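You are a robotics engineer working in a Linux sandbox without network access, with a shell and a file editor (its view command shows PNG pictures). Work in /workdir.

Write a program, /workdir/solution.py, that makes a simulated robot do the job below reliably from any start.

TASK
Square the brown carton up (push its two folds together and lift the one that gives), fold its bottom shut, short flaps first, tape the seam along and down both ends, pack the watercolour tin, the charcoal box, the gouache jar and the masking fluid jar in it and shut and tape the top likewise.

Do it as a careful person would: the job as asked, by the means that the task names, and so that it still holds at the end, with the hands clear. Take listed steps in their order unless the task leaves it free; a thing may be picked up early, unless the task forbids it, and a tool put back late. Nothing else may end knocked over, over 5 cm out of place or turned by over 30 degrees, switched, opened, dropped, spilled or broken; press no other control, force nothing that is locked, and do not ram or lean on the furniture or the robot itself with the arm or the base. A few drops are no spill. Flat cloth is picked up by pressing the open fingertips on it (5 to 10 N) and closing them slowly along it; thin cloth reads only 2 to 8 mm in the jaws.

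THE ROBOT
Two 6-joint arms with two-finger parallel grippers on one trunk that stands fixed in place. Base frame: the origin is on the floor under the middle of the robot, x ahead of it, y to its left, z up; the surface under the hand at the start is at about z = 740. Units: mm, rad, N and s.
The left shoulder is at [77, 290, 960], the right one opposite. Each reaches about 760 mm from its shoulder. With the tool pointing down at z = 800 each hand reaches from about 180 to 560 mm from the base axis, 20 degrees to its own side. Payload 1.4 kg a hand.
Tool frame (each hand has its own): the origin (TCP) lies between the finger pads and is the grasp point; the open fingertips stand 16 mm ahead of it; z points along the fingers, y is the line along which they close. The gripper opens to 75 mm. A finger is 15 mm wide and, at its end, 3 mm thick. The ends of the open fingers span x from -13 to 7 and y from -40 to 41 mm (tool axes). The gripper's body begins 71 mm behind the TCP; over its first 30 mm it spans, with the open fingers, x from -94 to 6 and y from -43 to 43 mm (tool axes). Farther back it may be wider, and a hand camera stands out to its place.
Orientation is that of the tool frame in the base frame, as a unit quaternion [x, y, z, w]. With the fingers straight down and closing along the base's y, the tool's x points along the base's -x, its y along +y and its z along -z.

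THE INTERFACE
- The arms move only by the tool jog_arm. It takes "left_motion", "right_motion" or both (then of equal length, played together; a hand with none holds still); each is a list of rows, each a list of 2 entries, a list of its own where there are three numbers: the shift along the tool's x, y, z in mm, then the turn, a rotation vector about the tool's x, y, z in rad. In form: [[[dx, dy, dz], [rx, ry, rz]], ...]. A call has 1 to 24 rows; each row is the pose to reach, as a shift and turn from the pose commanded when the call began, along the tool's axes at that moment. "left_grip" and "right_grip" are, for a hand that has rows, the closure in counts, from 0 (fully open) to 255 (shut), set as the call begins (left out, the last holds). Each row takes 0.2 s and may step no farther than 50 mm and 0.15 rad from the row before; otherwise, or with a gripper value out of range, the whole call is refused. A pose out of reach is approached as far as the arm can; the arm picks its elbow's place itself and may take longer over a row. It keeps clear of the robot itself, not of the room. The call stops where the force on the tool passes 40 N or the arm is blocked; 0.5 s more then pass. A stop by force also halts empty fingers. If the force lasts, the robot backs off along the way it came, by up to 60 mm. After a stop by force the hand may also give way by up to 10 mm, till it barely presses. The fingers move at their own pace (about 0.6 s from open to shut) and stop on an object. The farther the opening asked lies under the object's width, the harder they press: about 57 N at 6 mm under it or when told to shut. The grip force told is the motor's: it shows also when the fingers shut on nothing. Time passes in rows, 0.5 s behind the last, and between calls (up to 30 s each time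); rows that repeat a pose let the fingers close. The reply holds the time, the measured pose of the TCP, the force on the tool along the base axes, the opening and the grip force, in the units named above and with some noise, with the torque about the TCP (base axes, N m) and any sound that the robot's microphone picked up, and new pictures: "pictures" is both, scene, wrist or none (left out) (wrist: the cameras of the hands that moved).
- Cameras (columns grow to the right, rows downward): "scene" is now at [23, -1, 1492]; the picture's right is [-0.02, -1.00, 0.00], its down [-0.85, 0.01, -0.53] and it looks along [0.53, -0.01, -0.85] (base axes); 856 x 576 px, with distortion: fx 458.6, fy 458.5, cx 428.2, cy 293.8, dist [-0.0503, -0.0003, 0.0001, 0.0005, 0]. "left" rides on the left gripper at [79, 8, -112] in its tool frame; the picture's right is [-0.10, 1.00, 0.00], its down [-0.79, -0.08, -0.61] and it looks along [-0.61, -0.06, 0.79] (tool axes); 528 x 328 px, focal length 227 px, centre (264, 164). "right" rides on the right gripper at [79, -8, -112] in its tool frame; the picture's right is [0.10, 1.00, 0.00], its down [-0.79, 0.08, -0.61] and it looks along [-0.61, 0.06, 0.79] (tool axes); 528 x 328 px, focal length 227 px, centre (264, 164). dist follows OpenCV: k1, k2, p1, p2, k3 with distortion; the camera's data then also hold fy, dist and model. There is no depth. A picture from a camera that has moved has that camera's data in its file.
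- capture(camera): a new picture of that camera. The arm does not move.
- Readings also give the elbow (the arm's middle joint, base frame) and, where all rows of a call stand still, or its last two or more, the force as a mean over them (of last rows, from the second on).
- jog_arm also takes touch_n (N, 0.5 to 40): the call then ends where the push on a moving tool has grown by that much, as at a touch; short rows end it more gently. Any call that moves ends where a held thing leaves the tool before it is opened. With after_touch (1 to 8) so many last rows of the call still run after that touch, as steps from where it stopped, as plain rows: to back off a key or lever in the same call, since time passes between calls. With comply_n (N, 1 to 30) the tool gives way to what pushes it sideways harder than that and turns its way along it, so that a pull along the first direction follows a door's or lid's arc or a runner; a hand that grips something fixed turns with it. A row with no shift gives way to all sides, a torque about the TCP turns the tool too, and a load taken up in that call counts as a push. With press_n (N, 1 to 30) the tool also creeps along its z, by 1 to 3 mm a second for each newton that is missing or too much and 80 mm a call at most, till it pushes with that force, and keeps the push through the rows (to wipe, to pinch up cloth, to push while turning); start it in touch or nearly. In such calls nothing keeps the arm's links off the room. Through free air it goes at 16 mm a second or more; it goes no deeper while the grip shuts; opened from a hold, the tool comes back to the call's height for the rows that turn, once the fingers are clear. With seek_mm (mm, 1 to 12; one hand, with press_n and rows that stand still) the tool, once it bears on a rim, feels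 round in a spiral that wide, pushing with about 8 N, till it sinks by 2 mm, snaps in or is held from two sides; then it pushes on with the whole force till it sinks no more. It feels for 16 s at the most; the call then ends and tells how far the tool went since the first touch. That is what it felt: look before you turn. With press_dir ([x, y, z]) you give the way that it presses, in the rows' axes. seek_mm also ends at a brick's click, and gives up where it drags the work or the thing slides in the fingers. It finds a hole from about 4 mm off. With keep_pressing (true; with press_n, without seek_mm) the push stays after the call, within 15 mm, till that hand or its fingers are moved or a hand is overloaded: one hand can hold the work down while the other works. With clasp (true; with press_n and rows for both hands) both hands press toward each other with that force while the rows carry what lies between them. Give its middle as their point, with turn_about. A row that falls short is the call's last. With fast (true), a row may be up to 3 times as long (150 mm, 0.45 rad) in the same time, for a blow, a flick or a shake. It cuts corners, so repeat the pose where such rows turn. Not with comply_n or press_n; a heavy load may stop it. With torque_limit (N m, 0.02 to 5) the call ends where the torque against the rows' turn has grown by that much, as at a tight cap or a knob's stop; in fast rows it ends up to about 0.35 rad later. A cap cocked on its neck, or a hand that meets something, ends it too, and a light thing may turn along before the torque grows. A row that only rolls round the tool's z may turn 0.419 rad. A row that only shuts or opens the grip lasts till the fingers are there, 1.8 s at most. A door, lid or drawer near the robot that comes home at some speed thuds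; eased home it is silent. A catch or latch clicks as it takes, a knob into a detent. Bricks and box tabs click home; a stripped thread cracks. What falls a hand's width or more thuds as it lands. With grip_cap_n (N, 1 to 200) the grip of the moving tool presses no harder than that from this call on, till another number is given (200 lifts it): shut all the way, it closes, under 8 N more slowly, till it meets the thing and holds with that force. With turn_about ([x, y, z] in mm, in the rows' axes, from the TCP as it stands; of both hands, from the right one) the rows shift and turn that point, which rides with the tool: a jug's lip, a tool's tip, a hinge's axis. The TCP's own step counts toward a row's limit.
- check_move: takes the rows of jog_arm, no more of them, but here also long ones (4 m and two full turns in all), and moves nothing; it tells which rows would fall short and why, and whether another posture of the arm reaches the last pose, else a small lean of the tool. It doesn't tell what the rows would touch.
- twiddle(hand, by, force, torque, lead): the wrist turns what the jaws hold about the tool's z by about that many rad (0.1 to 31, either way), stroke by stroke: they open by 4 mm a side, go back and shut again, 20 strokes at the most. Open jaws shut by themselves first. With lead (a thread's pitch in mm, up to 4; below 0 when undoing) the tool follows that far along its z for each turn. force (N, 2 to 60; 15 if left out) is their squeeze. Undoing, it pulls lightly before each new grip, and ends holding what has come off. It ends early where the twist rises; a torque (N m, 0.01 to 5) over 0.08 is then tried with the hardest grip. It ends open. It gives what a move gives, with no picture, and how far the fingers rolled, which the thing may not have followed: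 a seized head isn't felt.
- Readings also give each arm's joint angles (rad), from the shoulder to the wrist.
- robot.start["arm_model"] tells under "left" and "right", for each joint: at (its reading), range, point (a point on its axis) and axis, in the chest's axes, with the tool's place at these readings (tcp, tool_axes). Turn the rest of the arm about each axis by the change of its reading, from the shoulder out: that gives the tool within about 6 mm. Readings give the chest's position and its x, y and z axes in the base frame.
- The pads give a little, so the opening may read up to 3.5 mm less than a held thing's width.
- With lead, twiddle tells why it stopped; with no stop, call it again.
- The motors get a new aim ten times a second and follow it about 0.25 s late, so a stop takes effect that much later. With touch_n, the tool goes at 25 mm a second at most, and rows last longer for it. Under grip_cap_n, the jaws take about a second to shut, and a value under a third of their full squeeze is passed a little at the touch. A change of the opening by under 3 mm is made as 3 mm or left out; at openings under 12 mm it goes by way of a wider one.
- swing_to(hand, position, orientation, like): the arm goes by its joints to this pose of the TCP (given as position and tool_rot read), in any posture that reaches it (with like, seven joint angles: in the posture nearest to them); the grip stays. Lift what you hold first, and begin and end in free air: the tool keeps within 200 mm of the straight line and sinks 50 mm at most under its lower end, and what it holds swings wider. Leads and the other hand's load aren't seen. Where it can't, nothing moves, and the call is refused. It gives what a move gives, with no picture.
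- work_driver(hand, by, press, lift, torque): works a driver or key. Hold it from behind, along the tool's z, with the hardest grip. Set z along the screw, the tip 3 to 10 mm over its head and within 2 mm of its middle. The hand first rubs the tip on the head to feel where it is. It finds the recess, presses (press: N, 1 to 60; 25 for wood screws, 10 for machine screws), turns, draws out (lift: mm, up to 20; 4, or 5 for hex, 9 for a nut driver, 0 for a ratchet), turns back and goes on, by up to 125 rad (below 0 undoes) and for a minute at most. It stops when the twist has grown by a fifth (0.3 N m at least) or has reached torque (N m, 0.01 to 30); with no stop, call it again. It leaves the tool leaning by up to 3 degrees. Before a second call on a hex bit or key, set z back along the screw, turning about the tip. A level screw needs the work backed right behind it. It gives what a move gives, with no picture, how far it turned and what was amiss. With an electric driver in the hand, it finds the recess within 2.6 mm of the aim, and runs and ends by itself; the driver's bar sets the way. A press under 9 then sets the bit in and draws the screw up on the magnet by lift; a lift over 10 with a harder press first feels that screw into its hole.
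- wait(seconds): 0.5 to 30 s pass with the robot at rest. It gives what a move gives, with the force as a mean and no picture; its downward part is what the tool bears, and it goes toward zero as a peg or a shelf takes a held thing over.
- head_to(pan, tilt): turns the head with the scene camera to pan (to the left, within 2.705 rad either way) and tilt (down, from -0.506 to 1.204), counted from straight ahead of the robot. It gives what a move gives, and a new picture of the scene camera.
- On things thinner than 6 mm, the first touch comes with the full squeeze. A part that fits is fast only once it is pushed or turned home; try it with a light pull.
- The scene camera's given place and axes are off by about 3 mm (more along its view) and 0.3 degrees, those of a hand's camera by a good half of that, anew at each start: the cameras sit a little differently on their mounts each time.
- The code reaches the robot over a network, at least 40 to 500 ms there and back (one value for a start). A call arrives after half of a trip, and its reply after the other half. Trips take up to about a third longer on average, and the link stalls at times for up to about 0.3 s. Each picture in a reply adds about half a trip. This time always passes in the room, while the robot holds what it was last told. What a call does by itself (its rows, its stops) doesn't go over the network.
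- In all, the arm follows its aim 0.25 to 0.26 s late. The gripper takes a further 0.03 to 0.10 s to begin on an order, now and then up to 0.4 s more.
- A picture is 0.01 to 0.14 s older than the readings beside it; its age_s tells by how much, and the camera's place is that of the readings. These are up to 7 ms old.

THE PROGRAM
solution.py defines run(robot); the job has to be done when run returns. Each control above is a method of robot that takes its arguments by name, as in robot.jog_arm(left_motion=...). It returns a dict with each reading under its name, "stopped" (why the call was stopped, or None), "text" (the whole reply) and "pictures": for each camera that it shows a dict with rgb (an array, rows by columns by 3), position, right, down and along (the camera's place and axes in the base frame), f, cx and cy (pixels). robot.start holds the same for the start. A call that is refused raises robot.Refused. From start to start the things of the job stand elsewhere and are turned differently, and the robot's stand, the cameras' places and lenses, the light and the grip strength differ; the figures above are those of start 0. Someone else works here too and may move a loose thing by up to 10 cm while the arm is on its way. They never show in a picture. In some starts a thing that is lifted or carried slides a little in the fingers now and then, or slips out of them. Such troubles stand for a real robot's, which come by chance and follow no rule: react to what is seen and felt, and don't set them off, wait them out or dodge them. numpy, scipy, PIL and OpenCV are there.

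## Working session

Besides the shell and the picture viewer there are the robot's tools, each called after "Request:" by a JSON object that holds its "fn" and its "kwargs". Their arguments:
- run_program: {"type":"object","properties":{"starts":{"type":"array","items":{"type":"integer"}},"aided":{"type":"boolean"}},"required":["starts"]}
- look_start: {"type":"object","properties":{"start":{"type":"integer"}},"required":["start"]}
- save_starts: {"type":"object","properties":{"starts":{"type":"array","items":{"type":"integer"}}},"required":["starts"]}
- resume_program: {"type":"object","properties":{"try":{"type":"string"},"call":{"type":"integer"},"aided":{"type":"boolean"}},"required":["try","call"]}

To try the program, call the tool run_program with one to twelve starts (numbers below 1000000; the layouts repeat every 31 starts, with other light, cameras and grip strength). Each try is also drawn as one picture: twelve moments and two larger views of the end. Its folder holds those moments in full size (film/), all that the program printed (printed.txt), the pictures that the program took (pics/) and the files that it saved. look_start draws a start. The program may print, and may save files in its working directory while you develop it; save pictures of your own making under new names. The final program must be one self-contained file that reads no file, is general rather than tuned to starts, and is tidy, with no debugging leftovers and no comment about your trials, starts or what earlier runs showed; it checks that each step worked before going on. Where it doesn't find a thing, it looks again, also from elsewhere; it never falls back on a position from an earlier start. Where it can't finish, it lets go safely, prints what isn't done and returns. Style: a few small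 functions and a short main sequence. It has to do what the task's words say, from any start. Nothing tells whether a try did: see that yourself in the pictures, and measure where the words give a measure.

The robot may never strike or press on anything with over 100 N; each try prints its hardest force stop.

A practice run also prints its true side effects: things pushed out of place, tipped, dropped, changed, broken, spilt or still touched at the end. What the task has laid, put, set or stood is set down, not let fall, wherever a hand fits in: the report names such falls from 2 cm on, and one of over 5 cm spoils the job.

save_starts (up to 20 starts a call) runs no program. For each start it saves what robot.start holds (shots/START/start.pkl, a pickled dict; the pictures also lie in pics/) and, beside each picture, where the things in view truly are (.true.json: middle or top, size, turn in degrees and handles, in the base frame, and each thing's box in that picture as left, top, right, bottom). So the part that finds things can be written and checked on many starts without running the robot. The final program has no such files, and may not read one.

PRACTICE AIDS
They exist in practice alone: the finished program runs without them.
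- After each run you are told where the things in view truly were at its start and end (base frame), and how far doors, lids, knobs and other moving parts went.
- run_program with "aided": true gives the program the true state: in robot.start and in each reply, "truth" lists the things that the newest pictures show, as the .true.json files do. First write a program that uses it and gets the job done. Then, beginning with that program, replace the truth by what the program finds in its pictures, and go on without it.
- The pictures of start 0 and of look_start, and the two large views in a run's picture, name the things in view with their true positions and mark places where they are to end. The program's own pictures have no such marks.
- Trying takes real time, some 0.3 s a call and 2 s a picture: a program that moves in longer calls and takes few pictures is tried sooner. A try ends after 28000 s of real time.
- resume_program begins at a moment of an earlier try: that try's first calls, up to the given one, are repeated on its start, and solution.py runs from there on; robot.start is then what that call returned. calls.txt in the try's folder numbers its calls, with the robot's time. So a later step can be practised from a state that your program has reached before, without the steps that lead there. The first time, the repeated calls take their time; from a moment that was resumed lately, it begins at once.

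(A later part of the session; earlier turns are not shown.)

```bash
cd /workdir; cat src/a_math.py src/b_arm.py src/c_rig.py
```

```text
import collections
import itertools

import cv2
import numpy as np
from scipy.spatial.transform import Rotation

TABLE = 740.0
X, Y, UP = np.eye(3)


class Trouble(Exception):
    """A step did not go as it should."""


# ---------------------------------------------------------------- poses (4 x 4, mm)

def unit(v):
    return np.asarray(v, float) / np.linalg.norm(v)


def shift(x=0.0, y=0.0, z=0.0):
    T = np.eye(4)
    T[:3, 3] = x, y, z
    return T


def spin(axis, angle):
    """Turn about a coordinate axis, in rad; an array of angles gives an array of poses."""
    c, s = np.cos(angle), np.sin(angle)
    i, j = (axis + 1) % 3, (axis + 2) % 3
    T = np.zeros(np.shape(angle) + (4, 4))
    T[..., axis, axis] = T[..., 3, 3] = 1
    T[..., i, i] = T[..., j, j] = c
    T[..., j, i], T[..., i, j] = s, -s
    return T


def Rx(degrees):
    return spin(0, np.radians(degrees))


def Ry(degrees):
    return spin(1, np.radians(degrees))


def Rz(degrees):
    return spin(2, np.radians(degrees))


def sin(degrees):
    return np.sin(np.radians(degrees))


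def cos(degrees):
    return np.cos(np.radians(degrees))


def turn(vector):
    T = np.eye(4)
    T[:3, :3] = Rotation.from_rotvec(vector).as_matrix()
    return T


def turn_of(T):
    return Rotation.from_matrix(T[:3, :3]).as_rotvec()


def pointing(z, x=None, y=None):
    """Orientation with the given z axis, and its x (or y) axis as near as can be to the given one."""
    z = unit(z)
    x = np.cross(y, z) if x is None else np.asarray(x, float)
    x = unit(x - z * (x @ z))
    T = np.eye(4)
    T[:3, :3] = np.column_stack([x, np.cross(z, x), z])
    return T


def heading(azimuth, pitch):
    """Direction with this azimuth, pitched down."""
    return np.array([cos(pitch) * cos(azimuth), cos(pitch) * sin(azimuth), -sin(pitch)])


def lean(ahead, left, x=-X):
    """Orientation that points down, and by these angles ahead and to the left."""
    return pointing([sin(ahead) / cos(ahead), sin(left) / cos(left), -1], x=x)


def fingertip(frame, point, orientation, contact=(0, 0, 16)):
    """The tool's pose that puts a point of the fingers at a point of a frame."""
    return frame @ shift(*point) @ orientation @ shift(*np.negative(contact))


def at(T, points):
    return np.asarray(points, float) @ T[:3, :3].T + T[:3, 3]


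def inv(T):
    return np.linalg.inv(T)


def up(T, height):
    return shift(z=height) @ T


def blend(A, B, s):
    T = A @ turn(s * turn_of(inv(A) @ B))
    T[:3, 3] = A[:3, 3] + s * (B[:3, 3] - A[:3, 3])
    return T


def apart(A, B):
    """Distance (mm) and angle (rad) between two poses."""
    return np.linalg.norm(A[:3, 3] - B[:3, 3]), np.linalg.norm(turn_of(inv(A) @ B))


def near(A, B, distance, angle):
    return max(np.divide(apart(A, B), (distance, angle))) < 1


def spot(x, y, yaw=0.0):
    """A frame on the table."""
    return shift(x, y, TABLE) @ Rz(yaw)


def yaw_of(T):
    return np.degrees(np.arctan2(T[1, 0], T[0, 0]))


def wrap(angle, period=360):
    return (angle + period / 2) % period - period / 2


class Box:
    """A block given by a frame and its extent along that frame's axes."""

    def __init__(self, frame, xs, ys, zs):
        self.frame, self.span = frame, np.sort([xs, ys, zs]).astype(float)

    def corners(self):
        return at(self.frame, list(itertools.product(*self.span)))

    def distance(self, points):
        local = (points - self.frame[:3, 3]) @ self.frame[:3, :3]
        out = np.maximum(self.span[:, 0] - local, local - self.span[:, 1])
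        return np.linalg.norm(np.maximum(out, 0), axis=-1) + np.minimum(out.max(-1), 0)


# ---------------------------------------------------------------- the arms

LIMITS = np.array([[-2.583, 3.019], [-1.535, 2.059], [0.3, 3.054], [-1.535, 1.535], [0.035, 3.106], [-2.059, 2.059]])
STIFFNESS = np.array([80, 80, 80, 10, 10, 10.0])
FRICTION = np.array([5, 20, 14, 11, 9, 10]) * 1e-3
TIP = np.array([0, 0, 14.0])
ASIDE = np.array([-1.05, 0.15, 1.55, 1.2, 1.571, 0.0])


def links(side, q):
    """Frames of the six joints and of the tool. side is +1 for the left arm, -1 for the right."""
    q = np.moveaxis(np.asarray(q, float), -1, 0)
    steps = [shift(60, 300 * side, 960) @ spin(2, -side * q[0]), shift(20) @ spin(1, q[1]),
             shift(z=264) @ spin(1, q[2] - np.pi / 2), shift(245, 0, 60) @ spin(1, q[3]),
             shift(74) @ spin(2, side * (q[4] - np.pi / 2)), spin(0, -side * q[5]), Ry(90) @ shift(44, 0, 166.3)]
    return list(itertools.accumulate(steps, np.matmul))


def joints(side, T):
    """Joint angles for a tool pose, or None where the arm is too short."""
    wrist = at(T, [-44, 0, -166.3]) - [60, 300 * side, 960]
    yaw = np.arctan2(wrist[1], wrist[0])
    M = spin(2, -yaw) @ T @ Ry(-90)
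    swing, pitch = np.arcsin(np.clip(M[1, 0], -1, 1)), np.arctan2(-M[2, 0], M[0, 0])
    N = spin(2, -swing) @ spin(1, -pitch) @ M
    r, h = np.hypot(*wrist[:2]) - 20 - 74 * np.cos(pitch), wrist[2] + 74 * np.sin(pitch)
    fore = np.hypot(245, 60)
    c = (r * r + h * h - 264 ** 2 - fore ** 2) / (2 * 264 * fore)
    if abs(c) > 1:
        return None
    bend = np.arccos(c)
    q1 = np.arctan2(r, h) - np.arctan2(fore * np.sin(bend), 264 + fore * c)
    q2 = bend + np.arctan2(60, 245)
    return np.array([-side * yaw, q1, q2, pitch - q1 - q2 + np.pi / 2, np.pi / 2 + side * swing,
                     -side * np.arctan2(N[2, 1], N[1, 1])])


def torques(side, q, force, point):
    """Joint torques (N m) that go with a force at a point given in the tool's frame."""
    frames = links(side, q)
    axes = [-side * UP, Y, Y, Y, side * UP, -side * X]
    where = at(frames[-1], point)
    return np.array([F[:3, :3] @ a @ np.cross(where - F[:3, 3], force) for F, a in zip(frames, axes)]) / 1000


class Arm:
    """One arm: maps true poses to commands, allowing for its calibration, friction and softness."""

    def __init__(self, name):
        self.name, self.side = name, 1 if name == "left" else -1
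        self.offset, self.base = np.zeros(6), np.eye(4)
        self.camera = self.tint = None
        self.point = TIP
        self.held, self.grasp, self.barred = None, np.eye(4), []

    def read(self, reply):
        self.q = np.delete(reply[self.name + "_joint angles"], 2)
        self.width = reply[self.name + "_width"]

    def anchor(self):
        """Take the measured pose as the commanded one, as the robot does after a stop."""
        self.command, self.want, self.goal = links(self.side, self.q)[-1], self.q, self.pose
        self.sense, self.bias, self.push = np.zeros(6), np.zeros(6), np.zeros(3)

    def frames(self, q):
        return [self.base @ F for F in links(self.side, q + self.offset)]

    @property
    def pose(self):
        return self.frames(self.q)[-1]

    def solve(self, T):
        q = joints(self.side, inv(self.base) @ T)
        return None if q is None else q - self.offset

    def slack(self, T):
        """How far (rad) a pose keeps from the joints' limits; negative if it is out of reach."""
        q = self.solve(T)
        return -1.0 if q is None else min((q - LIMITS[:, 0]).min(), (LIMITS[:, 1] - q).min())

    def aim(self, T):
        """The pose to command next so that the tool gets to T, pushing as told."""
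        if self.slack(T) < -0.06:
            raise Trouble(f"the {self.name} hand can't reach {T[:3, 3].round()}")
        q = self.solve(T)
        self.sense = np.clip(self.sense + (q - self.want) / 0.003, -1, 1)
        self.bias = self.bias * np.exp(-np.abs(q - self.want) / 0.15)
        self.want, self.goal = q, T
        torque = torques(self.side, q, self.push, self.point)
        if self.held:
            torque += torques(self.side, q, self.held.weight * UP, at(inv(self.grasp), self.held.middle))
        q = q + self.bias + FRICTION * self.sense + torque / STIFFNESS
        q = np.clip(q, LIMITS[:, 0] + 0.004, LIMITS[:, 1] - 0.004)
        return links(self.side, q)[-1]

    def correct(self):
        error = self.want - self.q
        large = np.abs(error) > np.array([2, 2, 2, 4, 4, 6]) * 1e-3
        self.sense = np.where(large, np.sign(error), self.sense)
        self.bias = self.bias + error * large

    def balls(self, q):
        """Centres and radii of balls that cover the arm, the hand and its load."""
        w, s = self.width / 2, self.side
        finger = [(-3, w + 3, 8, 10), (-9, w + 6, -12, 16), (-18, w + 9, -36, 24), (-18, w + 6, -64, 26),
                  (-64, w + 6, -68, 28), (-72, 22, -80, 24)]
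        hand = finger + [(x, -y, z, r) for x, y, z, r in finger]
        hand += [(*at(inv(self.grasp), ball[:3]), ball[3]) for ball in (self.held.bulk if self.held else [])]
        hand += [(-44, 0, -115, 35), (-44, 0, -165, 35), (10, 0, -108, 16), (45, 0, -114, 16), (90, 8 * s, -120, 23)]
        parts = {1: [(0, 0, z, 45) for z in (0, 70, 140, 200, 264)],
                 2: [(x, 0, 60, 42) for x in (30, 90, 145, 195, 245)],
                 3: [(74, 0, 66, 42), (20, 0, 50, 36)], 6: hand}
        frames = self.frames(q)
        centres = [np.array(b)[:, :3] @ np.swapaxes(frames[i][..., :3, :3], -1, -2) + frames[i][..., None, :3, 3]
                   for i, b in parts.items()]
        return np.concatenate(centres, -2), np.concatenate([np.array(b)[:, 3] for b in parts.values()])

    def clearance(self, q, boxes, other=None, other_q=None):
        """Least distance from the boxes and from the other arm, for each of the postures."""
        centres, radii = self.balls(q)
        gaps = [(box.distance(centres[..., 3:, :]) - radii[3:]).min(-1) for box in boxes]
        if other:
            theirs, sizes = other.balls(other.q if other_q is None else other_q)
            between = np.linalg.norm(centres[..., :, None, :] - theirs[..., None, :, :], axis=-1)
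            gaps.append((between - radii[:, None] - sizes).min((-1, -2)))
        return np.min(gaps, 0)


def line(postures, step=0.05):
    """Closely spaced postures along straight lines through the given ones."""
    legs = [np.linspace(a, b, 2 + int(np.abs((b - a) * [1.5, 1.5, 1.5, 1, 1, 0.6]).max() / step))[1:]
            for a, b in zip(postures, postures[1:])]
    return np.vstack([postures[0], *legs])


def plan(arm, goal, boxes, other, margin=22):
    """A way in joint space that keeps clear of the boxes and the other arm."""
    start = arm.want
    ends = arm.clearance(np.array([start, goal]), boxes, other)

    def free(way):
        q = line(way)
        need = np.minimum(margin, np.minimum(ends[0] - 2 + 25 * np.linalg.norm(q - start, axis=1),
                                             ends[1] - 2 + 25 * np.linalg.norm(q - goal, axis=1)))
        return all((arm.clearance(q[k], boxes, other) >= need[k]).all() for k in (np.s_[2::5], np.s_[:]))

    def retreats(q):
        T = arm.frames(q)[-1]
        poses = [up(T @ shift(z=-back), rise) for back, rise in ((0, 60), (60, 0), (40, 80), (0, 140))]
        return [[]] + [[arm.solve(P)] for P in poses if arm.slack(P) > 0]

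    random = np.random.default_rng(0)
    middles = [[]] + [[np.clip(start + (goal - start) * random.random() + random.normal(0, spread, 6),
                               LIMITS[:, 0] + 0.1, LIMITS[:, 1] - 0.1)] for spread in np.linspace(0.1, 0.7, 60)]
    ways = [[start, *a, *m, *b, goal] for a in retreats(start) if free([start, *a, *a[:1], start])
            for b in retreats(goal) if free([goal, *b, *b[:1], goal]) for m in middles]
    for way in sorted(ways, key=lambda w: np.linalg.norm(np.diff(w, axis=0), axis=1).sum()):
        if free(way):
            return line(way)
    raise Trouble(f"no free way for the {arm.name} hand")


# ---------------------------------------------------------------- moving

def spaced(ways, step, angle):
    """Fill in poses so that no hand's step is longer than given; all ways end up equally long."""
    count = max(map(len, ways.values()))
    ways = {arm: way + way[-1:] * (count - len(way)) for arm, way in ways.items()}
    rows = {arm: [] for arm in ways}
    for i in range(count - 1):
        parts = max(max(np.divide(apart(*way[i:i + 2]), (step, angle))) for way in ways.values())
        parts = max(1, int(np.ceil(parts - 1e-6)))
        for arm, way in ways.items():
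            rows[arm] += [blend(way[i], way[i + 1], (j + 1) / parts) for j in range(parts)]
    return rows


class Rig:
    """The robot with its two arms, and what is known of the room."""

    def __init__(self, robot):
        self.robot, self.heard, self.rips = robot, [], collections.Counter()
        self.left, self.right = self.arms = Arm("left"), Arm("right")
        self.fixed = [Box(np.eye(4), (-100, 1500), (-1500, 1500), (0, TABLE)),
                      Box(np.eye(4), (-200, 160), (-215, 215), (0, 885)),
                      Box(np.eye(4), (-100, -10), (-70, 70), (0, 1600)),
                      *(Box(np.eye(4), (0, 115), (235 * side, 365 * side), (0, 1000)) for side in (1, -1))]
        self.things, self.head, self.tint = the_things(), np.eye(4), None
        self.front = self.left_edge = self.back = self.work = self.gun_home = None
        self.known = set()
        for arm in self.arms:
            arm.read(robot.start)
            arm.anchor()
            arm.camera = inv(arm.pose) @ camera_of(robot.start["pictures"][arm.name])

    @property
    def carton(self):
        return self.things["carton"]

    @property
    def gun(self):
        return self.things["tape gun"]

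    def both(self, value):
        """A value for each arm, given as a function of its side."""
        return {arm: value(arm.side) for arm in self.arms}

    def other(self, arm):
        return self.right if arm is self.left else self.left

    def boxes(self, but=()):
        return self.fixed + [box for name in sorted(self.known - set(but)) for box in self.things[name].boxes()]

    def call(self, control, **arguments):
        try:
            reply = getattr(self.robot, control)(**arguments)
        except self.robot.Refused as refusal:
            raise Trouble(f"a call was refused: {refusal}") from None
        self.heard += [sound.strip() for sound in (reply.get("heard") or "").split(",") if sound]
        if "left_width" in reply:
            for arm in self.arms:
                arm.read(reply)
        return reply

    def look(self, arm=None):
        """A view from a hand's camera, or from the head's."""
        name = arm.name if arm else "scene"
        picture = self.call("capture", camera=name)["pictures"][name]
        camera = arm.pose @ arm.camera if arm else camera_of(picture) @ self.head
        view = View(picture, camera, self.arms, (arm or self).tint)
        (arm or self).tint = view.tint
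        return view

    def send(self, commands, grips=None, **options):
        rows = spaced({arm: [arm.command] + way for arm, way in commands.items()}, 49, 0.148)
        for arm, width in (grips or {}).items():
            options[arm.name + "_grip"] = round(255 * (1 - width / 75))
        for first in range(0, max(map(len, rows.values())), 24):
            for arm, way in rows.items():
                steps = [inv(arm.command) @ T for T in way[first:first + 24]]
                options[arm.name + "_motion"] = [[T[:3, 3].tolist(), turn_of(T).tolist()] for T in steps]
                arm.command = way[first:first + 24][-1]
            reply = self.call("jog_arm", **options)
            why = reply["stopped"] or next((key for key in reply if "out of reach" in key or "short" in key), None)
            if why:
                for arm in rows:
                    arm.barred += [arm.goal] * ("left the tool" not in why)
                    arm.anchor()
                raise Trouble(f"a move ended early: {why}")

    def move(self, ways, push=None, step=25, angle=0.09, hold=1, settle=0, grips=None):
        """Straight lines through the poses (one, or a list) of each arm, while its push goes over to the given one."""
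        ways = spaced({arm: [arm.goal] + (way if isinstance(way, list) else [way]) for arm, way in ways.items()},
                      step, angle)
        changes = {arm: (push or {}).get(arm, arm.push) - arm.push for arm in ways}
        count = max(max(len(ways[arm]), int(np.linalg.norm(changes[arm]) / 4)) for arm in ways)
        commands = {arm: [] for arm in ways}
        for arm, way in ways.items():
            for T in way + way[-1:] * (count - len(way)):
                arm.push = arm.push + changes[arm] / count
                commands[arm].append(arm.aim(T))
        self.send({arm: way + way[-1:] * hold for arm, way in commands.items()}, grips)
        for _ in range(settle):
            for arm in ways:
                arm.correct()
            self.send({arm: [arm.aim(arm.goal)] * 2 for arm in ways})

    def relax(self, ways, **options):
        """Move on, and stop pushing."""
        self.move(ways, dict.fromkeys(ways, np.zeros(3)), **options)

    def grip(self, widths):
        self.move({arm: arm.goal for arm in widths}, hold=3, grips=widths)

    def travel(self, goals, grips=None, **options):
        """Go through free air to a pose or a posture for each arm, round whatever is in the way."""
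        postures = {}
        for arm, goal in goals.items():
            if goal.ndim == 2 and arm.slack(goal) < -0.06:
                raise Trouble(f"the {arm.name} hand can't reach {goal[:3, 3].round()}")
            postures[arm] = arm.solve(goal) if goal.ndim == 2 else goal
            arm.push, arm.width = np.zeros(3), max(arm.width, (grips or {}).get(arm, 0))
        if len(goals) == 2:
            ways = {arm: plan(arm, q, self.boxes(), None) for arm, q in postures.items()}
            count = max(map(len, ways.values()))
            ways = {arm: way[np.linspace(0, len(way) - 1, count).round().astype(int)] for arm, way in ways.items()}
            gaps = self.left.clearance(ways[self.left], [], self.right, ways[self.right])
            if gaps.min() >= min(22, gaps[0] - 2, gaps[-1] - 2):
                return self.follow(ways, grips=grips, **options)
        for arm in sorted(goals, key=lambda a: -a.clearance(postures[a], [], self.other(a))):
            grip = {arm: grips[arm]} if arm in (grips or {}) else None
            self.follow({arm: plan(arm, postures[arm], self.boxes(), self.other(arm))}, grips=grip, **options)

    def stand_aside(self):
        if any(np.abs(arm.want - ASIDE).max() > 0.05 for arm in self.arms):
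            self.travel({arm: ASIDE for arm in self.arms})

    def follow(self, ways, **options):
        poses = {arm: arm.frames(way)[-1] for arm, way in ways.items()}
        count, kept = max(map(len, ways.values())), [0]
        for i in range(1, count - 1):
            if any(max(np.divide(apart(way[kept[-1]], way[i + 1]), (44, 0.13))) > 1 for way in poses.values()):
                kept.append(i)
        self.move({arm: list(way[kept[1:] + [-1]]) for arm, way in poses.items()}, None, 46, 0.14, **options)
```

```bash
cd /workdir; cat src/d_view.py src/e_things.py
```

```text
# ---------------------------------------------------------------- seeing

def camera_of(picture):
    T = shift(*picture["position"])
    T[:3, :3] = np.column_stack([picture["right"], picture["down"], picture["along"]])
    return T


class View:
    """A picture, with its camera's pose and its colours as seen against the table's."""

    def __init__(self, picture, camera, arms, tint=None):
        self.lens = {key: picture[key] for key in ("f", "fy", "cx", "cy", "dist") if picture.get(key) is not None}
        self.camera = camera
        red, green, blue = np.moveaxis(np.log(cv2.GaussianBlur(np.float32(picture["rgb"]), (0, 0), 0.6) + 6), -1, 0)
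        warm, greenish = red - blue, green - (red + blue) / 2
        self.hidden = np.zeros(warm.shape, np.uint8)
        for arm in arms:
            self.hide(*arm.balls(arm.q))
        self.tint = self.table_tint(warm, greenish) if tint is None else tint
        warm, greenish, light = warm - self.tint[0], greenish - self.tint[1], (red + green + blue) / 3
        light = light - np.median(light)
        self.colours = {"card": np.clip((warm - 0.16) / 0.4, 0, 1) * (greenish > -0.12),
                        "tape": np.clip((warm - 0.85) / 0.3, 0, 1),
                        "not blue": np.clip(warm, -0.6, 0.1) / 0.8 + light / 2,
                        "light": light / 0.9,
                        "paper": light / 0.6 + np.clip(warm, 0, 0.25) / 0.4,
                        "yellow": np.clip((greenish - 0.12) / 0.25, 0, 1),
                        "pink": np.clip((-greenish - 0.04) / 0.12, 0, 1) * (warm < 0.95),
                        "red": np.clip((-greenish - 0.05) / 0.3, 0, 1)}

    def table_tint(self, warm, greenish):
        points = np.stack([*np.mgrid[380:600:10, -600:120:10], np.full((22, 72), TABLE)], -1)
        pixels = self.project(points)[self.visible(self.project(points))]
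        warm, greenish = self.sample(warm, pixels), self.sample(greenish, pixels)
        bare = warm < np.percentile(warm, 30)
        return np.median(warm[bare]), np.median(greenish[bare])

    def project(self, points, camera=None):
        local = at(inv(self.camera if camera is None else camera), points)
        depth = np.maximum(local[..., 2], 10)
        x, y = np.clip(local[..., 0] / depth, -20, 20), np.clip(local[..., 1] / depth, -20, 20)
        k1, k2, p1, p2, k3 = self.lens.get("dist", np.zeros(5))
        r = np.minimum(x * x + y * y, 2.5)
        gain = 1 + r * (k1 + r * (k2 + r * k3))
        x, y = x * gain + 2 * p1 * x * y + p2 * (r + 2 * x * x), y * gain + p1 * (r + 2 * y * y) + 2 * p2 * x * y
        f = self.lens["f"]
        return np.stack([self.lens["cx"] + f * x, self.lens["cy"] + self.lens.get("fy", f) * y], -1) - 0.5

    def hide(self, centres, radii):
        around = np.array([(cos(a), sin(a), 0) for a in range(0, 360, 30)])
        for centre, radius in zip(centres, radii):
            sight = centre - self.camera[:3, 3]
            if sight @ self.camera[:3, 2] > radius + 5:
                rim = centre + 1.1 * radius * at(pointing(sight, x=self.camera[:3, 0]), around)
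                cv2.fillConvexPoly(self.hidden, cv2.convexHull(np.int32(self.project(rim))), 1)

    @staticmethod
    def sample(image, pixels):
        grid = np.float32(pixels).reshape(len(pixels), -1, 2)
        values = cv2.remap(image, grid, None, cv2.INTER_LINEAR, borderMode=cv2.BORDER_REPLICATE)
        return values.reshape(pixels.shape[:-1])

    def visible(self, pixels):
        inside = ((pixels > 2) & (pixels < np.array(self.hidden.shape[::-1]) - 3)).all(-1)
        return inside & (self.sample(self.hidden, pixels) == 0)

    def plan_view(self, colour, xs, ys, height):
        """The colour as it lies on a level plane (rows along x), and where that is in sight."""
        points = np.stack(np.broadcast_arrays(xs[:, None], ys[None], height), -1)
        pixels = self.project(points)
        return self.sample(self.colours[colour], pixels), self.visible(pixels)


def outline(view, camera, parts):
    """Places on the silhouette of convex parts: two corners' numbers, a share between them, the outward normal."""
    first, hulls, places = 0, [], []
    for part in parts:
        pixels = np.float32(view.project(part, camera))
        order = cv2.convexHull(pixels, returnPoints=False)[:, 0]
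        along = np.roll(pixels[order], -1, 0) - pixels[order]
        lengths = np.linalg.norm(along, axis=1) + 1e-6
        normals = along[:, ::-1] * [1, -1] / lengths[:, None]
        hulls.append((normals, (normals * pixels[order]).sum(1)))
        for i, j, length, normal in zip(order, np.roll(order, -1), lengths, normals):
            count = int(min(length / 5 + (0.6 if len(part) > 8 else 0), 30))
            places += [(first + i, first + j, (k + 0.5) / count, *normal) for k in range(count)]
        first += len(part)
    places = np.array(places).reshape(-1, 5)
    outside = view.project(points_at(parts, places), camera) + 1.5 * places[:, 3:]
    covered = np.any([(outside @ normals.T < offsets).all(1) for normals, offsets in hulls], 0)
    return places[~covered]


def points_at(parts, places):
    corners, share = np.vstack(parts), places[:, 2:3]
    return corners[places[:, 0].astype(int)] * (1 - share) + corners[places[:, 1].astype(int)] * share


def edges(view, camera, parts, colour, reach):
    """Seek the colour's edge near the silhouette. Gives the places in sight, the edge's pixels and where it shows."""
    places = outline(view, camera, parts)
    pixels = view.project(points_at(parts, places), camera)
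    if len(places):
        seen = view.visible(pixels)
        places, pixels = places[seen], pixels[seen]
    if not len(places):
        return places, pixels, np.zeros(0, bool)
    offsets = np.arange(-reach - 2.5, reach + 2.6, 0.5)
    profile = view.sample(view.colours[colour], pixels[:, None] + offsets[:, None] * places[:, None, 3:])
    step = sum(profile[:, 5 - k:-5 - k] - profile[:, 5 + k:profile.shape[1] - 5 + k] for k in (2, 3, 4)) / 3
    offsets = offsets[5:-5]
    best = (np.minimum(step, 1.5) - 0.3 * np.abs(offsets) / reach).argmax(1)
    weights = np.maximum(step, 0) ** 3 * (np.abs(offsets - offsets[best, None]) <= 2) + 1e-9
    found = pixels + ((weights * offsets).sum(1) / weights.sum(1))[:, None] * places[:, 3:]
    return places, found, (step[np.arange(len(best)), best] > 0.4) & view.visible(found)


def fit(scene, guess, spread, reaches, start=None):
    """Adjust numbers till silhouettes lie on their edges. scene(numbers) lists (view, camera, parts, colour).

    Gives the numbers and, for each entry of the scene, how many places match and how many are in sight."""
    guess, spread = np.array(guess, float), np.array(spread, float)
    numbers, free = np.array(guess if start is None else start), np.flatnonzero(spread)
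    for reach in reaches:
        matches = [edges(*entry, reach) for entry in scene(numbers)]

        def misses(values):
            return [((view.project(points_at(parts, places[good]), camera) - found[good]) * places[good, 3:]).sum(1)
                    for (view, camera, parts, _), (places, found, good) in zip(scene(values), matches)]

        miss = np.concatenate(misses(numbers))
        slopes = np.array([np.concatenate(misses(numbers + 0.01 * spread[i] * (np.arange(len(guess)) == i))) - miss
                           for i in free]).T / 0.01
        change = np.zeros(len(free))
        for scale in np.geomspace(reach, max(0.7, reach / 8), 6):
            weighted = slopes.T * 0.25 / (1 + ((miss + slopes @ change) / scale) ** 2)
            change = np.linalg.solve(weighted @ slopes + np.eye(len(free)),
                                     -weighted @ miss - (numbers - guess)[free] / spread[free])
        numbers[free] += change * spread[free]
    return numbers, [((np.abs(m) < 2).sum(), len(match[0])) for m, match in zip(misses(numbers), matches)]


def table_edges(view):
    """The x of the table's front edge and the y of its left edge."""
    def first_line(xs, ys, axis):
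        maps = [view.plan_view(colour, xs, ys, TABLE)[0] for colour in ("light", "paper")]
        steps = sum(np.abs(np.take(m, range(3, m.shape[axis]), axis) - np.take(m, range(m.shape[axis] - 3), axis))
                    for m in maps)
        lines = np.percentile(steps, 35, axis=1 - axis)
        first = np.argmax(lines > 0.12 + 2 * np.median(lines[:20]))
        return (xs, ys)[axis][first + 2 + lines[first:first + 4].argmax()]

    front = first_line(np.arange(440, 130, -2.0), np.arange(-640, 90, 5.0), 0)
    return front, first_line(np.arange(front + 20, front + 560, 5.0), np.arange(60, 480, 2.0), 1)


def clutter_edge(view, front, start):
    """The y, to the right of a start, at which the wooden things on the table begin."""
    ys = np.arange(start, start - 200, -4.0)
    wood = view.plan_view("card", np.arange(front + 60, front + 380, 4.0), ys, TABLE)[0] > 0.5
    return ys[np.argmax(np.r_[wood.mean(0)[:-1] > 0.12, True])]


def search(view, thing, yaws, low, high):
    """Slide and turn the thing's silhouette between two corners on the table; gives the best x, y and yaw."""
    eye, cell = view.camera[:3, 3], thing.blur / 2
    state = thing.state.copy()
    level = np.vstack(thing.parts(state))[:, 2].mean()
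    stencils = []
    for state[2] in yaws:
        stencils.append([((eye + (p - eye) * ((level - eye[2]) / (p[:, 2:] - eye[2])))[:, :2] - state[:2]) / cell
                         for p in thing.parts(state)])
    half = int(min(max(np.abs(np.vstack(s)).max() for s in stencils), 200)) + 6
    xs, ys = (np.arange(a - half * cell, b + (half + 1) * cell, cell) for a, b in zip(low, high))
    image, seen = view.plan_view(thing.colour, xs, ys, level)
    filled = cv2.GaussianBlur(image * seen, (0, 0), 4) / (cv2.GaussianBlur(np.float32(seen), (0, 0), 4) + 1e-3)
    image = np.where(seen, image, filled)
    best = []
    for yaw, polygons in zip(yaws, stencils):
        mask = np.zeros((2 * half + 1,) * 2, np.float32)
        for polygon in polygons:
            cv2.fillConvexPoly(mask, cv2.convexHull(np.int32((polygon[:, ::-1] + half) * 16)), 1, shift=4)
        mask -= cv2.GaussianBlur(mask, (0, 0), 2)
        score = cv2.matchTemplate(image, mask / np.abs(mask).sum(), cv2.TM_CCORR)
        i, j = np.unravel_index(score.argmax(), score.shape)
        best.append((score[i, j], xs[i + half], ys[j + half], yaw))
    return max(best)[1:]


# ---------------------------------------------------------------- the things on the table

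def ring(x, y, z, radius):
    return np.array([(x + radius * cos(a), y + radius * sin(a), z) for a in range(0, 360, 20)])


def patch(xs, ys, z):
    return np.array([(x, y, z) for x in xs for y in ys], float)


class Thing:
    """Something on the table: its state begins with x, y and yaw; its marks are convex parts of one colour."""

    def __init__(self, name, colour, marks, blocks, period, blur):
        self.name, self.colour, self.marks, self.blocks = name, colour, marks, blocks
        self.period, self.blur = period, blur
        self.state, self.level = np.array([450.0, -100, 0]), 0
        self.spread = 20, 20, 10 if period else 0

    @property
    def frame(self):
        return up(spot(*self.state[:3]), self.level)

    def expect(self, frame):
        self.state = np.r_[frame[:2, 3], yaw_of(frame), self.state[3:]]

    def parts(self, state):
        return [at(up(spot(*state[:3]), self.level), mark) for mark in self.marks]

    def boxes(self):
        return [Box(self.frame, *block) for block in self.blocks]


class Item(Thing):
    """A thing to pack. Its length lies along its x; a jar has no period."""

    def __init__(self, name, length, width, height, colour, label=None):
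        mark = patch((-label[0] / 2, label[0] / 2), (-label[1] / 2, label[1] / 2), height) if label else None
        marks = [mark] if label else [np.vstack([ring(0, 0, z, 21.3) for z in (height - 13.5, height)])]
        block = (-length / 2, length / 2), (-width / 2, width / 2), (0, height)
        super().__init__(name, colour, marks, [block], 180 if label else 0, 4)
        self.width, self.height, self.weight, self.middle = width, height, 0.8, (0, 0, height / 2)
        self.rim = patch(np.linspace(-length / 2, length / 2, 5), (-width / 2, width / 2), 5)
        self.bulk = [(x * (length - width) / 2, 0, height / 2, 0.6 * width) for x in (-1, 0, 1)]

    def ways_to_hold(self):
        """Where fingers may take it: the way they come from, the place along it, and a twist and a tilt."""
        if self.period:
            return [(Rz(azimuth) @ shift(along), abs(along) / 40, twist, tilt) for azimuth in (0, 180)
                    for along in (0, -20, 20, -38, 38) for twist in (0, -14, 14, -28, 28) for tilt in (0, -12, 12)]
        return [(Rz(azimuth), 0, 0, tilt) for azimuth in range(0, 360, 15) for tilt in (0, -12, 12)]


class Gun(Thing):
    """The tape gun. It lies on its side, with the handle toward its -x."""

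    ROLLER = np.array([141.5, -50.5, 29])

    def __init__(self):
        handle = Box(np.eye(4), (-151, -24), (-27, -8.5), (11.5, 42.5))
        blocks = ((-20, 92), (-46, 64), (0, 58)), ((-153, -20), (-29, -6), (0, 46)), ((60, 155), (-64, -15), (0, 58))
        super().__init__("tape gun", "red", [ring(36.3, 9.3, 52.5, 36), handle.corners()], blocks, 360, 8)
        self.width, self.height, self.weight, self.middle = 22.5, 39, 3.2, (20, 0, 29)
        self.bulk = [(36 + x, 9 + y, 29, 36) for x in (-20, 20) for y in (-20, 20)]
        self.bulk += [(125, -42, 29, 34), (-60, -17, 27, 20), (-135, -17, 27, 20)]

    def ways_to_hold(self):
        return [(shift(-72, -17.5), 0, 0, 0), (shift(-52, -17.5), 0.3, 0, 0)]


class Carton(Thing):
    """State: x, y, yaw and its shape. That is the angle between its walls; how far the flaps at its near or upper end
    are folded in (the short ones at +y and -y, the long one at +x or on top, the other long one); and the quarter
    turns that it has been tipped: 0 it lies, 1 its bottom is up, 2 it lies taped, 3 it stands on its bottom."""

    LENGTH, WIDTH, FLAP, BOARD = 200, 140, 70, 3.6

    def __init__(self):
        super().__init__("carton", "card", [], [], 180, 10)
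        self.state = np.array([450.0, -200, 0, 2, 0, 0, 0, 0, 0])

    def middle(self, state):
        """The height of the walls' middle."""
        return {1: 121, 3: 53}.get(state[8], self.WIDTH / 2 * sin(state[3]) + self.BOARD)

    @property
    def top(self):
        """A frame in the middle of the standing carton's upper end, as high as that is when shut."""
        return up(self.frame, self.middle(self.state) + 53)

    def panels(self, state):
        """Walls and flaps. Lying, the tube's axis is the carton's x; standing, its z."""
        side = self.WIDTH * np.array([-cos(state[3]), sin(state[3])])
        b = -(side + [self.LENGTH, 0]) / 2
        a, c, d = b + [self.LENGTH, 0], b + side, -b
        walls = (a, d, 47, state[4]), (c, b, 47, state[5]), (d, c, 51, state[6]), (b, a, 51, state[7])
        half, panels = self.BOARD / 2, []
        for start, end, hinge, fold in walls:
            length = np.linalg.norm(end - start)
            wall = shift(0, *start) @ Rx(np.degrees(np.arctan2(*(end - start)[::-1]))) @ shift(z=-half)
            flap = (0, self.FLAP), (2, length - 2), (-half, half)
            panels += [(wall, (-hinge, hinge), (0, length), (-half, half)),
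                       (wall @ shift(-hinge) @ Ry(180 + fold), *flap),
                       (wall @ shift(hinge) @ Ry(-90 * (state[8] > 1)), *flap)]
        frame = spot(*state[:3]) @ shift(z=self.middle(state)) @ Ry(state[8] % 2 * 90)
        return [Box(frame @ T, *extent) for T, *extent in panels]

    def parts(self, state):
        return [panel.corners() for panel in self.panels(state)]

    def boxes(self):
        return self.panels(self.state)


def the_things():
    things = (Carton(), Gun(), Item("watercolour tin", 115, 50, 22, "not blue", (105, 39.5)),
              Item("charcoal box", 110, 36, 26, "light", (100, 28.5)),
              Item("gouache jar", 45, 45, 42, "yellow"), Item("masking fluid jar", 41, 41, 42, "pink"))
    return {thing.name: thing for thing in things}


ITEMS = "watercolour tin", "charcoal box", "gouache jar", "masking fluid jar"
```

```bash
cd /workdir; cat src/f_find.py src/g_items.py
```

```text
# ---------------------------------------------------------------- finding things

def match(views, thing, guess, spread):
    """Fit a thing to the views; gives its state and the share of its outline that matches."""
    state, counts = fit(lambda x: [(view, view.camera, thing.parts(x), thing.colour) for view in views],
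                        guess, np.pad(spread, (0, len(guess) - len(spread))), (12, 8, 5, 3, 3))
    matched, seen = np.sum(counts, 0)
    whole = len(outline(views[0], views[0].camera, thing.parts(state)))
    return state, matched / max(seen, 0.4 * whole, 8)


def sight(rig, name, views, spread=None, reach=130):
    """Update a thing from the views: where it should be, or else within reach of there. Tells how well it matches."""
    thing = rig.things[name]
    spread = thing.spread if spread is None else spread
    state, share = match(views, thing, thing.state, spread) if name in rig.known else (None, 0)
    if share < 0.8 and reach:
        low = np.maximum(thing.state[:2] - reach, (rig.front, -760))
        high = np.minimum(thing.state[:2] + reach, (rig.front + 470, rig.left_edge - 10))
        yaws = thing.state[2] + (np.arange(-thing.period / 2, thing.period / 2, 4) if thing.period else np.zeros(1))
        guess = np.r_[search(views[0], thing, yaws, low, high), thing.state[3:]]
        state, share = max((state, share), match(views, thing, guess, spread), key=lambda result: result[1])
    if share < 0.62:
        return 0
    thing.state = state
    rig.known.add(name)
    return share


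def refresh(rig):
    """Look whether anything on the table has moved."""
    view = rig.look()
    for name, thing in rig.things.items():
        if name != "carton" and not thing.level:
            sight(rig, name, [view])


def judge(rig, *shapes):
    """Find the carton, and tell which of the shapes fits it best; the first is the likeliest."""
    rig.stand_aside()
    carton, view, place, results = rig.carton, rig.look(), rig.carton.state[:3], []
    for shape in shapes:
        carton.state = np.r_[place, shape]
        share = sight(rig, "carton", [view], (20, 20, 10, 6 * (shape[0] > 10)), reach=250)
        results.append((share * (1 if results else 1.04), carton.state))
        spy(rig, "judge", (share, *carton.state))
    best = int(np.argmax([share for share, _ in results]))
    share, carton.state = results[best]
    if not share:
        find(rig, "carton")
    return best


def find(rig, name, spread=None):
    """Look for a thing: from the head, then with the arms out of the way, then from the hands."""
    if not sight(rig, name, [rig.look()], spread):
        rig.stand_aside()
        if not sight(rig, name, [rig.look()], spread, reach=600):
            middle = np.r_[rig.things[name].state[:2], TABLE]
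            for arm in rig.arms:
                for posture in outlooks(rig, arm, middle, 2):
                    rig.travel({arm: posture})
                    if sight(rig, name, [rig.look(arm)], spread, reach=300):
                        return rig.things[name]
                rig.travel({arm: ASIDE})
            raise Trouble(f"the {name} can't be found")
    return rig.things[name]


def approach(rig, name, choose, grips=None, spread=None):
    """Go to the poses that choose() gives first, and look from there; starts anew if the thing has moved."""
    thing = rig.things[name]
    for _ in range(4):
        choice = choose()
        before = thing.frame
        widths = grips if isinstance(grips, dict) else {arm: grips for arm in choice[0] if grips is not None}
        rig.travel(choice[0], widths, hold=2)
        views = [rig.look(arm) for arm, goal in choice[0].items() if goal is not ASIDE] + [rig.look()]
        if not sight(rig, name, views, spread, reach=0):
            find(rig, name, spread)
        if near(before, thing.frame, 12, 0.15):
            return choice
    raise Trouble(f"the {name} doesn't stay where it is seen")


def outlooks(rig, arm, middle, count):
    """Postures, as unlike as can be, in which the hand's camera looks at a point from its own side."""
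    random, found = np.random.default_rng(1), []
    for distance in np.linspace(270, 720, 2500):
        way = heading(random.uniform(-110, 30) * arm.side, random.uniform(35, 88))
        eye = shift(*(middle - way * distance)) @ pointing(way, x=np.cross(UP, way))
        T = eye @ Rz(random.uniform(-100, 100)) @ Rx(-8) @ inv(arm.camera)
        if arm.slack(T) > 0.2 and 850 < T[2, 3] < 1080:
            found.append(arm.solve(T))
    found = np.array(found)
    centres, radii = arm.balls(found)
    own_side = (arm.side * (centres[..., 1] - np.clip(middle[1], -120, 0)) - radii).min(-1) > 15
    found = found[own_side & (arm.clearance(found, rig.boxes()) > 45)][:90]
    chosen = list(found[:1])
    while 0 < len(chosen) < count:
        chosen.append(found[np.linalg.norm(found[:, None] - chosen, axis=2).min(1).argmax()])
    order = [arm.q]
    while chosen:
        order.append(chosen.pop(int(np.linalg.norm(chosen - order[-1], axis=1).argmin())))
    return order[1:]


def face_carton(view, carton):
    """Turn the flat carton's frame so that its +y points to the fold next to the slits in its upper side."""
    def brightness(y):
        strips = [[(x, y + dy, 11) for x in (-105, -90, -75, -60, 60, 75, 90, 105)] for dy in range(-8, 9)]
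        return view.sample(view.colours["light"], view.project(at(carton.frame, strips))).mean(1).min()

    carton.state[2] = wrap(carton.state[2] + 180 * (brightness(-33) < brightness(33)))


def survey(rig):
    """Find the table, the leaflet that stands on it, and the things of the job."""
    rig.stand_aside()
    rig.call("head_to", pan=-0.08, tilt=1.0)
    view = rig.look()
    rig.front, rig.left_edge = table_edges(view)
    leaflet = Thing("leaflet", "paper", [np.vstack([patch([0], (-210, 210), 0), patch([150], (-210, 210), 265)])], [], 360, 10)
    leaflet.state[:2] = rig.front + 400, -200
    sheet = spot(*search(view, leaflet, np.arange(-24, 25, 2), (rig.front + 300, -450), (rig.front + 520, 0)))
    rig.fixed.append(Box(sheet @ Ry(29.5), (-4, 200), (-215, 215), (-10, 310)))
    rig.back = at(sheet, patch([0], (-210, 210), 0))[:, 0].min()
    rig.gun.state[1] = -500
    for name in rig.things:
        if not sight(rig, name, [view], reach=450):
            find(rig, name)
    face_carton(view, rig.carton)
    rig.gun_home = rig.gun.frame
    clutter = clutter_edge(view, rig.front, rig.gun_home[1, 3] - 135)
    rig.fixed.append(Box(np.eye(4), (rig.front + 85, 1200), (-1500, clutter + 15), (0, 930)))
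    rig.work = spot(max(410, rig.front + 70), np.clip(rig.gun_home[1, 3] + 420, -125, -40))
    return view


def calibrate(rig, head_view):
    """Fit the arms' joint offsets and the cameras' mounts to views of the things from many postures."""
    middle, shots = np.r_[rig.carton.state[:2], TABLE], []
    for postures in zip(*(outlooks(rig, arm, middle, 6) for arm in rig.arms)):
        rig.travel(dict(zip(rig.arms, postures)), hold=4)
        shots += [(rig.look(arm), arm, arm.q) for arm in rig.arms]
    things = list(rig.things.values())

    def nudge(x):
        return shift(*x[:3]) @ turn(x[3:])

    def own(x, arm):
        return np.split(x[6:21] if arm is rig.left else x[21:36], (6, 9))

    def scene(x, count):
        cameras = [(head_view, head_view.camera @ nudge(x[:6]))]
        for view, arm, q in shots:
            offset, base, mount = own(x, arm)
            cameras.append((view, shift(*base) @ links(arm.side, q + offset)[-1] @ arm.camera @ nudge(mount)))
        parts = [thing.parts(np.r_[x[36 + 3 * i:39 + 3 * i], thing.state[3:]]) for i, thing in enumerate(things[:count])]
        return [(view, camera, p, thing.colour) for view, camera in cameras for p, thing in zip(parts, things)]

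    arm_spread = [0.012, 0.012, 0.015, 0.04, 0.03, 0.05, 10, 4, 3] + [1.5] * 3 + [0.003] * 3
    guess = np.concatenate([np.zeros(36)] + [thing.state[:3] for thing in things])
    spread = np.concatenate([[3, 3, 4] + [0.005] * 3, arm_spread, arm_spread] + [thing.spread for thing in things])
    x, _ = fit(lambda x: scene(x, 1), guess, spread * (np.arange(len(guess)) < 39), (40, 28, 18, 10, 6))
    x, counts = fit(lambda x: scene(x, len(things)), guess, spread, (8, 5, 3, 3), x)
    matched, seen = np.sum(counts[::len(things)], 0)
    if matched < 0.8 * seen:
        raise Trouble("the views of the hands and the head don't agree")
    rig.head = rig.head @ nudge(x[:6])
    for arm in rig.arms:
        arm.offset, base, mount = own(x, arm)
        arm.base, arm.camera = shift(*base), arm.camera @ nudge(mount)
        arm.goal = arm.frames(arm.want)[-1]
    rig.fixed[1].span[0, 1] = 165 + max(0, *(arm.base[0, 3] for arm in rig.arms))
    for i, thing in enumerate(things):
        thing.state[:3] = x[36 + 3 * i:39 + 3 * i]


# ---------------------------------------------------------------- picking and placing

PITCHES = -15, 0, 12, 24, 34, 42, 48, 52, 56, 60


def lowest(arm, T, width):
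    """How far the fingertips, and how far the rest of the hand, reach below the TCP."""
    tips = Box(T, (-13, 7), (-width / 2 - 3, width / 2 + 3), (15, 16))
    rest = [Box(T, (-62, 7), (-width / 2 - 25, width / 2 + 25), (-71, -58)), Box(T, (-94, 6), (-43, 43), (-88, -71)),
            Box(T, (77, 103), (8 * arm.side - 13, 8 * arm.side + 13), (-133, -107))]
    return T[2, 3] - tips.corners()[:, 2].min(), T[2, 3] - min(box.corners()[:, 2].min() for box in rest)


def grasps(arm, thing):
    """Ways to take a thing, the plainest first: their cost, and the tool's pose in the thing's frame as it shuts
    and once it has shut."""
    found = []
    for (place, cost, twist, tilt), pitch in itertools.product(thing.ways_to_hold(), PITCHES):
        hand = Ry(-pitch) @ pointing(-UP, x=-X)
        turned = place @ Rz(twist) @ hand @ Rx(tilt)
        tips, rest = lowest(arm, turned, 75)
        height = max(tips + 4, rest + 5, thing.height - 14)
        if height - lowest(arm, turned, -thing.width)[0] < thing.height - 12:
            cost += abs(pitch) / 40 + abs(twist) / 12 + abs(tilt) / 10
            found.append((cost, up(turned, height), up(place @ hand, height)))
    return sorted(found, key=lambda way: way[0])


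def hover(T, height=60):
    return up(T @ shift(z=-0.4 * height), 0.7 * height)


def room(rig, arm, T, name):
    """How far the open hand keeps from all but the named thing, at a pose and above it; negative if out of reach."""
    poses = T, hover(T)
    if min(map(arm.slack, poses)) < 0.07 or any(near(P, B, 30, 0.3) for B in arm.barred for P in poses):
        return -99
    width, arm.width = arm.width, 75
    gap = arm.clearance(np.array([arm.solve(P) for P in poses]), rig.boxes(but=[name])[1:]).min()
    arm.width = width
    return gap


def free_places(rig, name, keep_off=()):
    """Places for an item that are clear of all else and of the given boxes, with their cost: the near and roomy ones
    first, and those along the table's left edge where room has to be kept."""
    item = rig.things[name]
    places = np.mgrid[rig.front + 30:660:16, rig.left_edge - 30:-150:-12, -180:180:22.5].reshape(3, -1).T
    places = places[np.abs(places[:, 2]) < (135 if item.period else 91)]
    rims = np.array([at(spot(x, y, item.state[2] + yaw), item.rim) for x, y, yaw in places])
    gaps = [box.distance(rims).min(1) - 3 * (box in keep_off) for box in [*rig.boxes(but=[name])[1:], *keep_off]]
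    margin = np.minimum(rims[..., 0] - rig.front, rig.left_edge - rims[..., 1]).min(1)
    cost = np.hypot(*(places[:, :2] - item.state[:2]).T) / 200 + np.abs(places[:, 2]) / 150
    cost += np.maximum(places[:, 0] - 520, 0) / 100 - np.interp(np.min(gaps, 0), (11, 22, 45), (0, 1.2, 2))
    cost += bool(keep_off) * (rig.left_edge - rims[..., 1].min(1)) / 80
    return [(cost[i], spot(*places[i, :2], item.state[2] + places[i, 2]))
            for i in np.argsort(cost) if margin[i] > 7 and min(gap[i] for gap in gaps) > 11]


def best_move(rig, name, places):
    """The hand, the grasp and the one of the places that make the plainest and roomiest move; None if there is none."""
    item, best = rig.things[name], (np.inf, None)
    for arm in rig.arms:
        ways = [(cost - min(gap, 12) / 8, shut, held) for cost, shut, held in grasps(arm, item)
                if (gap := room(rig, arm, item.frame @ shut, name)) > -1]
        for cost, shut, held in sorted(ways, key=lambda way: way[0])[:60]:
            for price, place in places[:600]:
                if cost + price - 1.5 > best[0] - 0.1:
                    break
                gap = room(rig, arm, place @ held, name)
                if gap > -1 and cost + price - min(gap, 12) / 8 < best[0]:
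                    best = cost + price - min(gap, 12) / 8, (arm, shut, held, place)
    return best[1]


def holds(arm):
    return abs(arm.width - arm.held.width + 1) < 6


def check_hold(arm):
    if not holds(arm):
        raise Trouble(f"the {arm.held.name} isn't in the fingers")


def pick(rig, arm, name, shut, held):
    """From above a thing: go down, shut the fingers on it and lift it."""
    T = rig.things[name].frame @ shut
    rig.move({arm: hover(T, 30)}, settle=1)
    rig.move({arm: T}, step=10)
    rig.grip({arm: 0})
    arm.held, arm.grasp = rig.things[name], held
    check_hold(arm)
    rig.known.discard(name)
    rig.move({arm: hover(T, 35)}, step=15)


def put(rig, arm, place):
    """Carry the held thing to a place on the table and set it down."""
    thing, T = arm.held, place @ arm.grasp
    rig.travel({arm: hover(T, 35)}, settle=1)
    check_hold(arm)
    rig.move({arm: T}, step=10)
    arm.held = None
    thing.expect(place)
    rig.known.add(thing.name)
    rig.move({arm: up(T, -1.5)})
    rig.grip({arm: 75})
    rig.move({arm: hover(T)})


def handy_places(rig, name):
    """Free places at which the left hand takes an item with ease."""
    def cost(place):
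        way = place[:2, 3] - (60, 300)
        askew = wrap(yaw_of(place) - np.degrees(np.arctan2(*way[::-1])), 180) if rig.things[name].period else 0
        return abs(askew) / 30 + abs(np.hypot(*way) - 440) / 60

    return sorted(((price + cost(place), place) for price, place in free_places(rig, name)), key=lambda entry: entry[0])


def move_thing(rig, name, places, relay=True):
    """Put a thing in one of the places that places() lists; gives where it was taken from."""
    def choose():
        move = best_move(rig, name, places())
        if not move and relay and name in ITEMS:
            if best_move(rig, name, handy_places(rig, name)):
                move_thing(rig, name, lambda: handy_places(rig, name), relay=False)
            else:
                pull_near(rig, name)
            move = best_move(rig, name, places())
        if not move:
            raise Trouble(f"no hand can move the {name}")
        return {move[0]: hover(thing.frame @ move[1]), rig.other(move[0]): ASIDE}, *move

    thing = rig.things[name]
    _, arm, shut, held, place = approach(rig, name, choose, 75)
    origin = thing.frame
    pick(rig, arm, name, shut, held)
    put(rig, arm, place)
    return origin


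def clear(rig, zone, margin):
    """Move the items out of the zone, the one with the most room round it first."""
    def inside(name):
        return min(box.distance(at(rig.things[name].frame, rig.things[name].rim)).min() for box in zone) < margin

    for _ in range(8):
        names = [name for name in ITEMS if name in rig.known and inside(name)]
        if not names:
            return
        name = max(names, key=lambda n: rig.things[n].state[1])
        attempt(rig, move_thing, name, lambda: free_places(rig, name, zone))
    raise Trouble("the items can't be cleared out of the way")


def pressing(rig, arm, name, point, frames):
    """The tool's pose, in a flat thing's frame, for open fingertips to rest on a point of it all along its way;
    None if there is none."""
    middle = at(frames[len(frames) // 2], point)
    outward = np.degrees(np.arctan2(middle[1] - 300 * arm.side, middle[0] - 60)) - yaw_of(frames[len(frames) // 2])
    for pitch, swerve in itertools.product((15, 25, 35, 43, 50, 56), (0, -20, 20, -40, 40)):
        T = shift(*point) @ Rz(outward + swerve) @ Ry(-pitch) @ pointing(-UP, x=-X) @ shift(-7, 0, -16)
        if all(room(rig, arm, F @ T, name) > 0 for F in frames):
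            return T
    return None


def drag(rig, name, poses, frames):
    """From above: press the fingertips on a flat thing and slide it through the frames."""
    start = rig.things[name].frame
    rig.move({arm: up(start @ T, 3) for arm, T in poses.items()}, step=15)
    rig.move({arm: start @ T for arm, T in poses.items()}, dict.fromkeys(poses, -6 * UP), hold=2)
    rig.move({arm: [F @ T for F in frames] for arm, T in poses.items()}, step=14, angle=0.06, settle=1)
    rig.relax({arm: hover(frames[-1] @ T) for arm, T in poses.items()})
    rig.things[name].expect(frames[-1])


def pull_near(rig, name):
    """Slide a flat item that no hand can take toward the left shoulder."""
    item, hand = rig.things[name], rig.left

    def choose():
        obstacles = rig.boxes(but=[name])[1:]
        for _, place in free_places(rig, name):
            nearer = np.hypot(*(item.state[:2] - (60, 300))) - np.hypot(*(place[:2, 3] - (60, 300)))
            if nearer > 60 and apart(place, item.frame)[1] < 0.1:
                frames = [blend(item.frame, place, s) for s in np.linspace(0, 1, 8)]
                rims = np.vstack([at(F, item.rim) for F in frames[2:]])
                if (min(box.distance(rims).min() for box in obstacles) > 5
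                        and (T := pressing(rig, hand, name, (0, 0, item.height), frames)) is not None):
                    return {hand: hover(item.frame @ T), rig.right: ASIDE}, {hand: T}, frames
        raise Trouble(f"the {name} can't be slid within reach")

    if not item.period:
        raise Trouble(f"no hand reaches the {name}")
    drag(rig, name, *approach(rig, name, choose, 20)[1:])
    find(rig, name)
```

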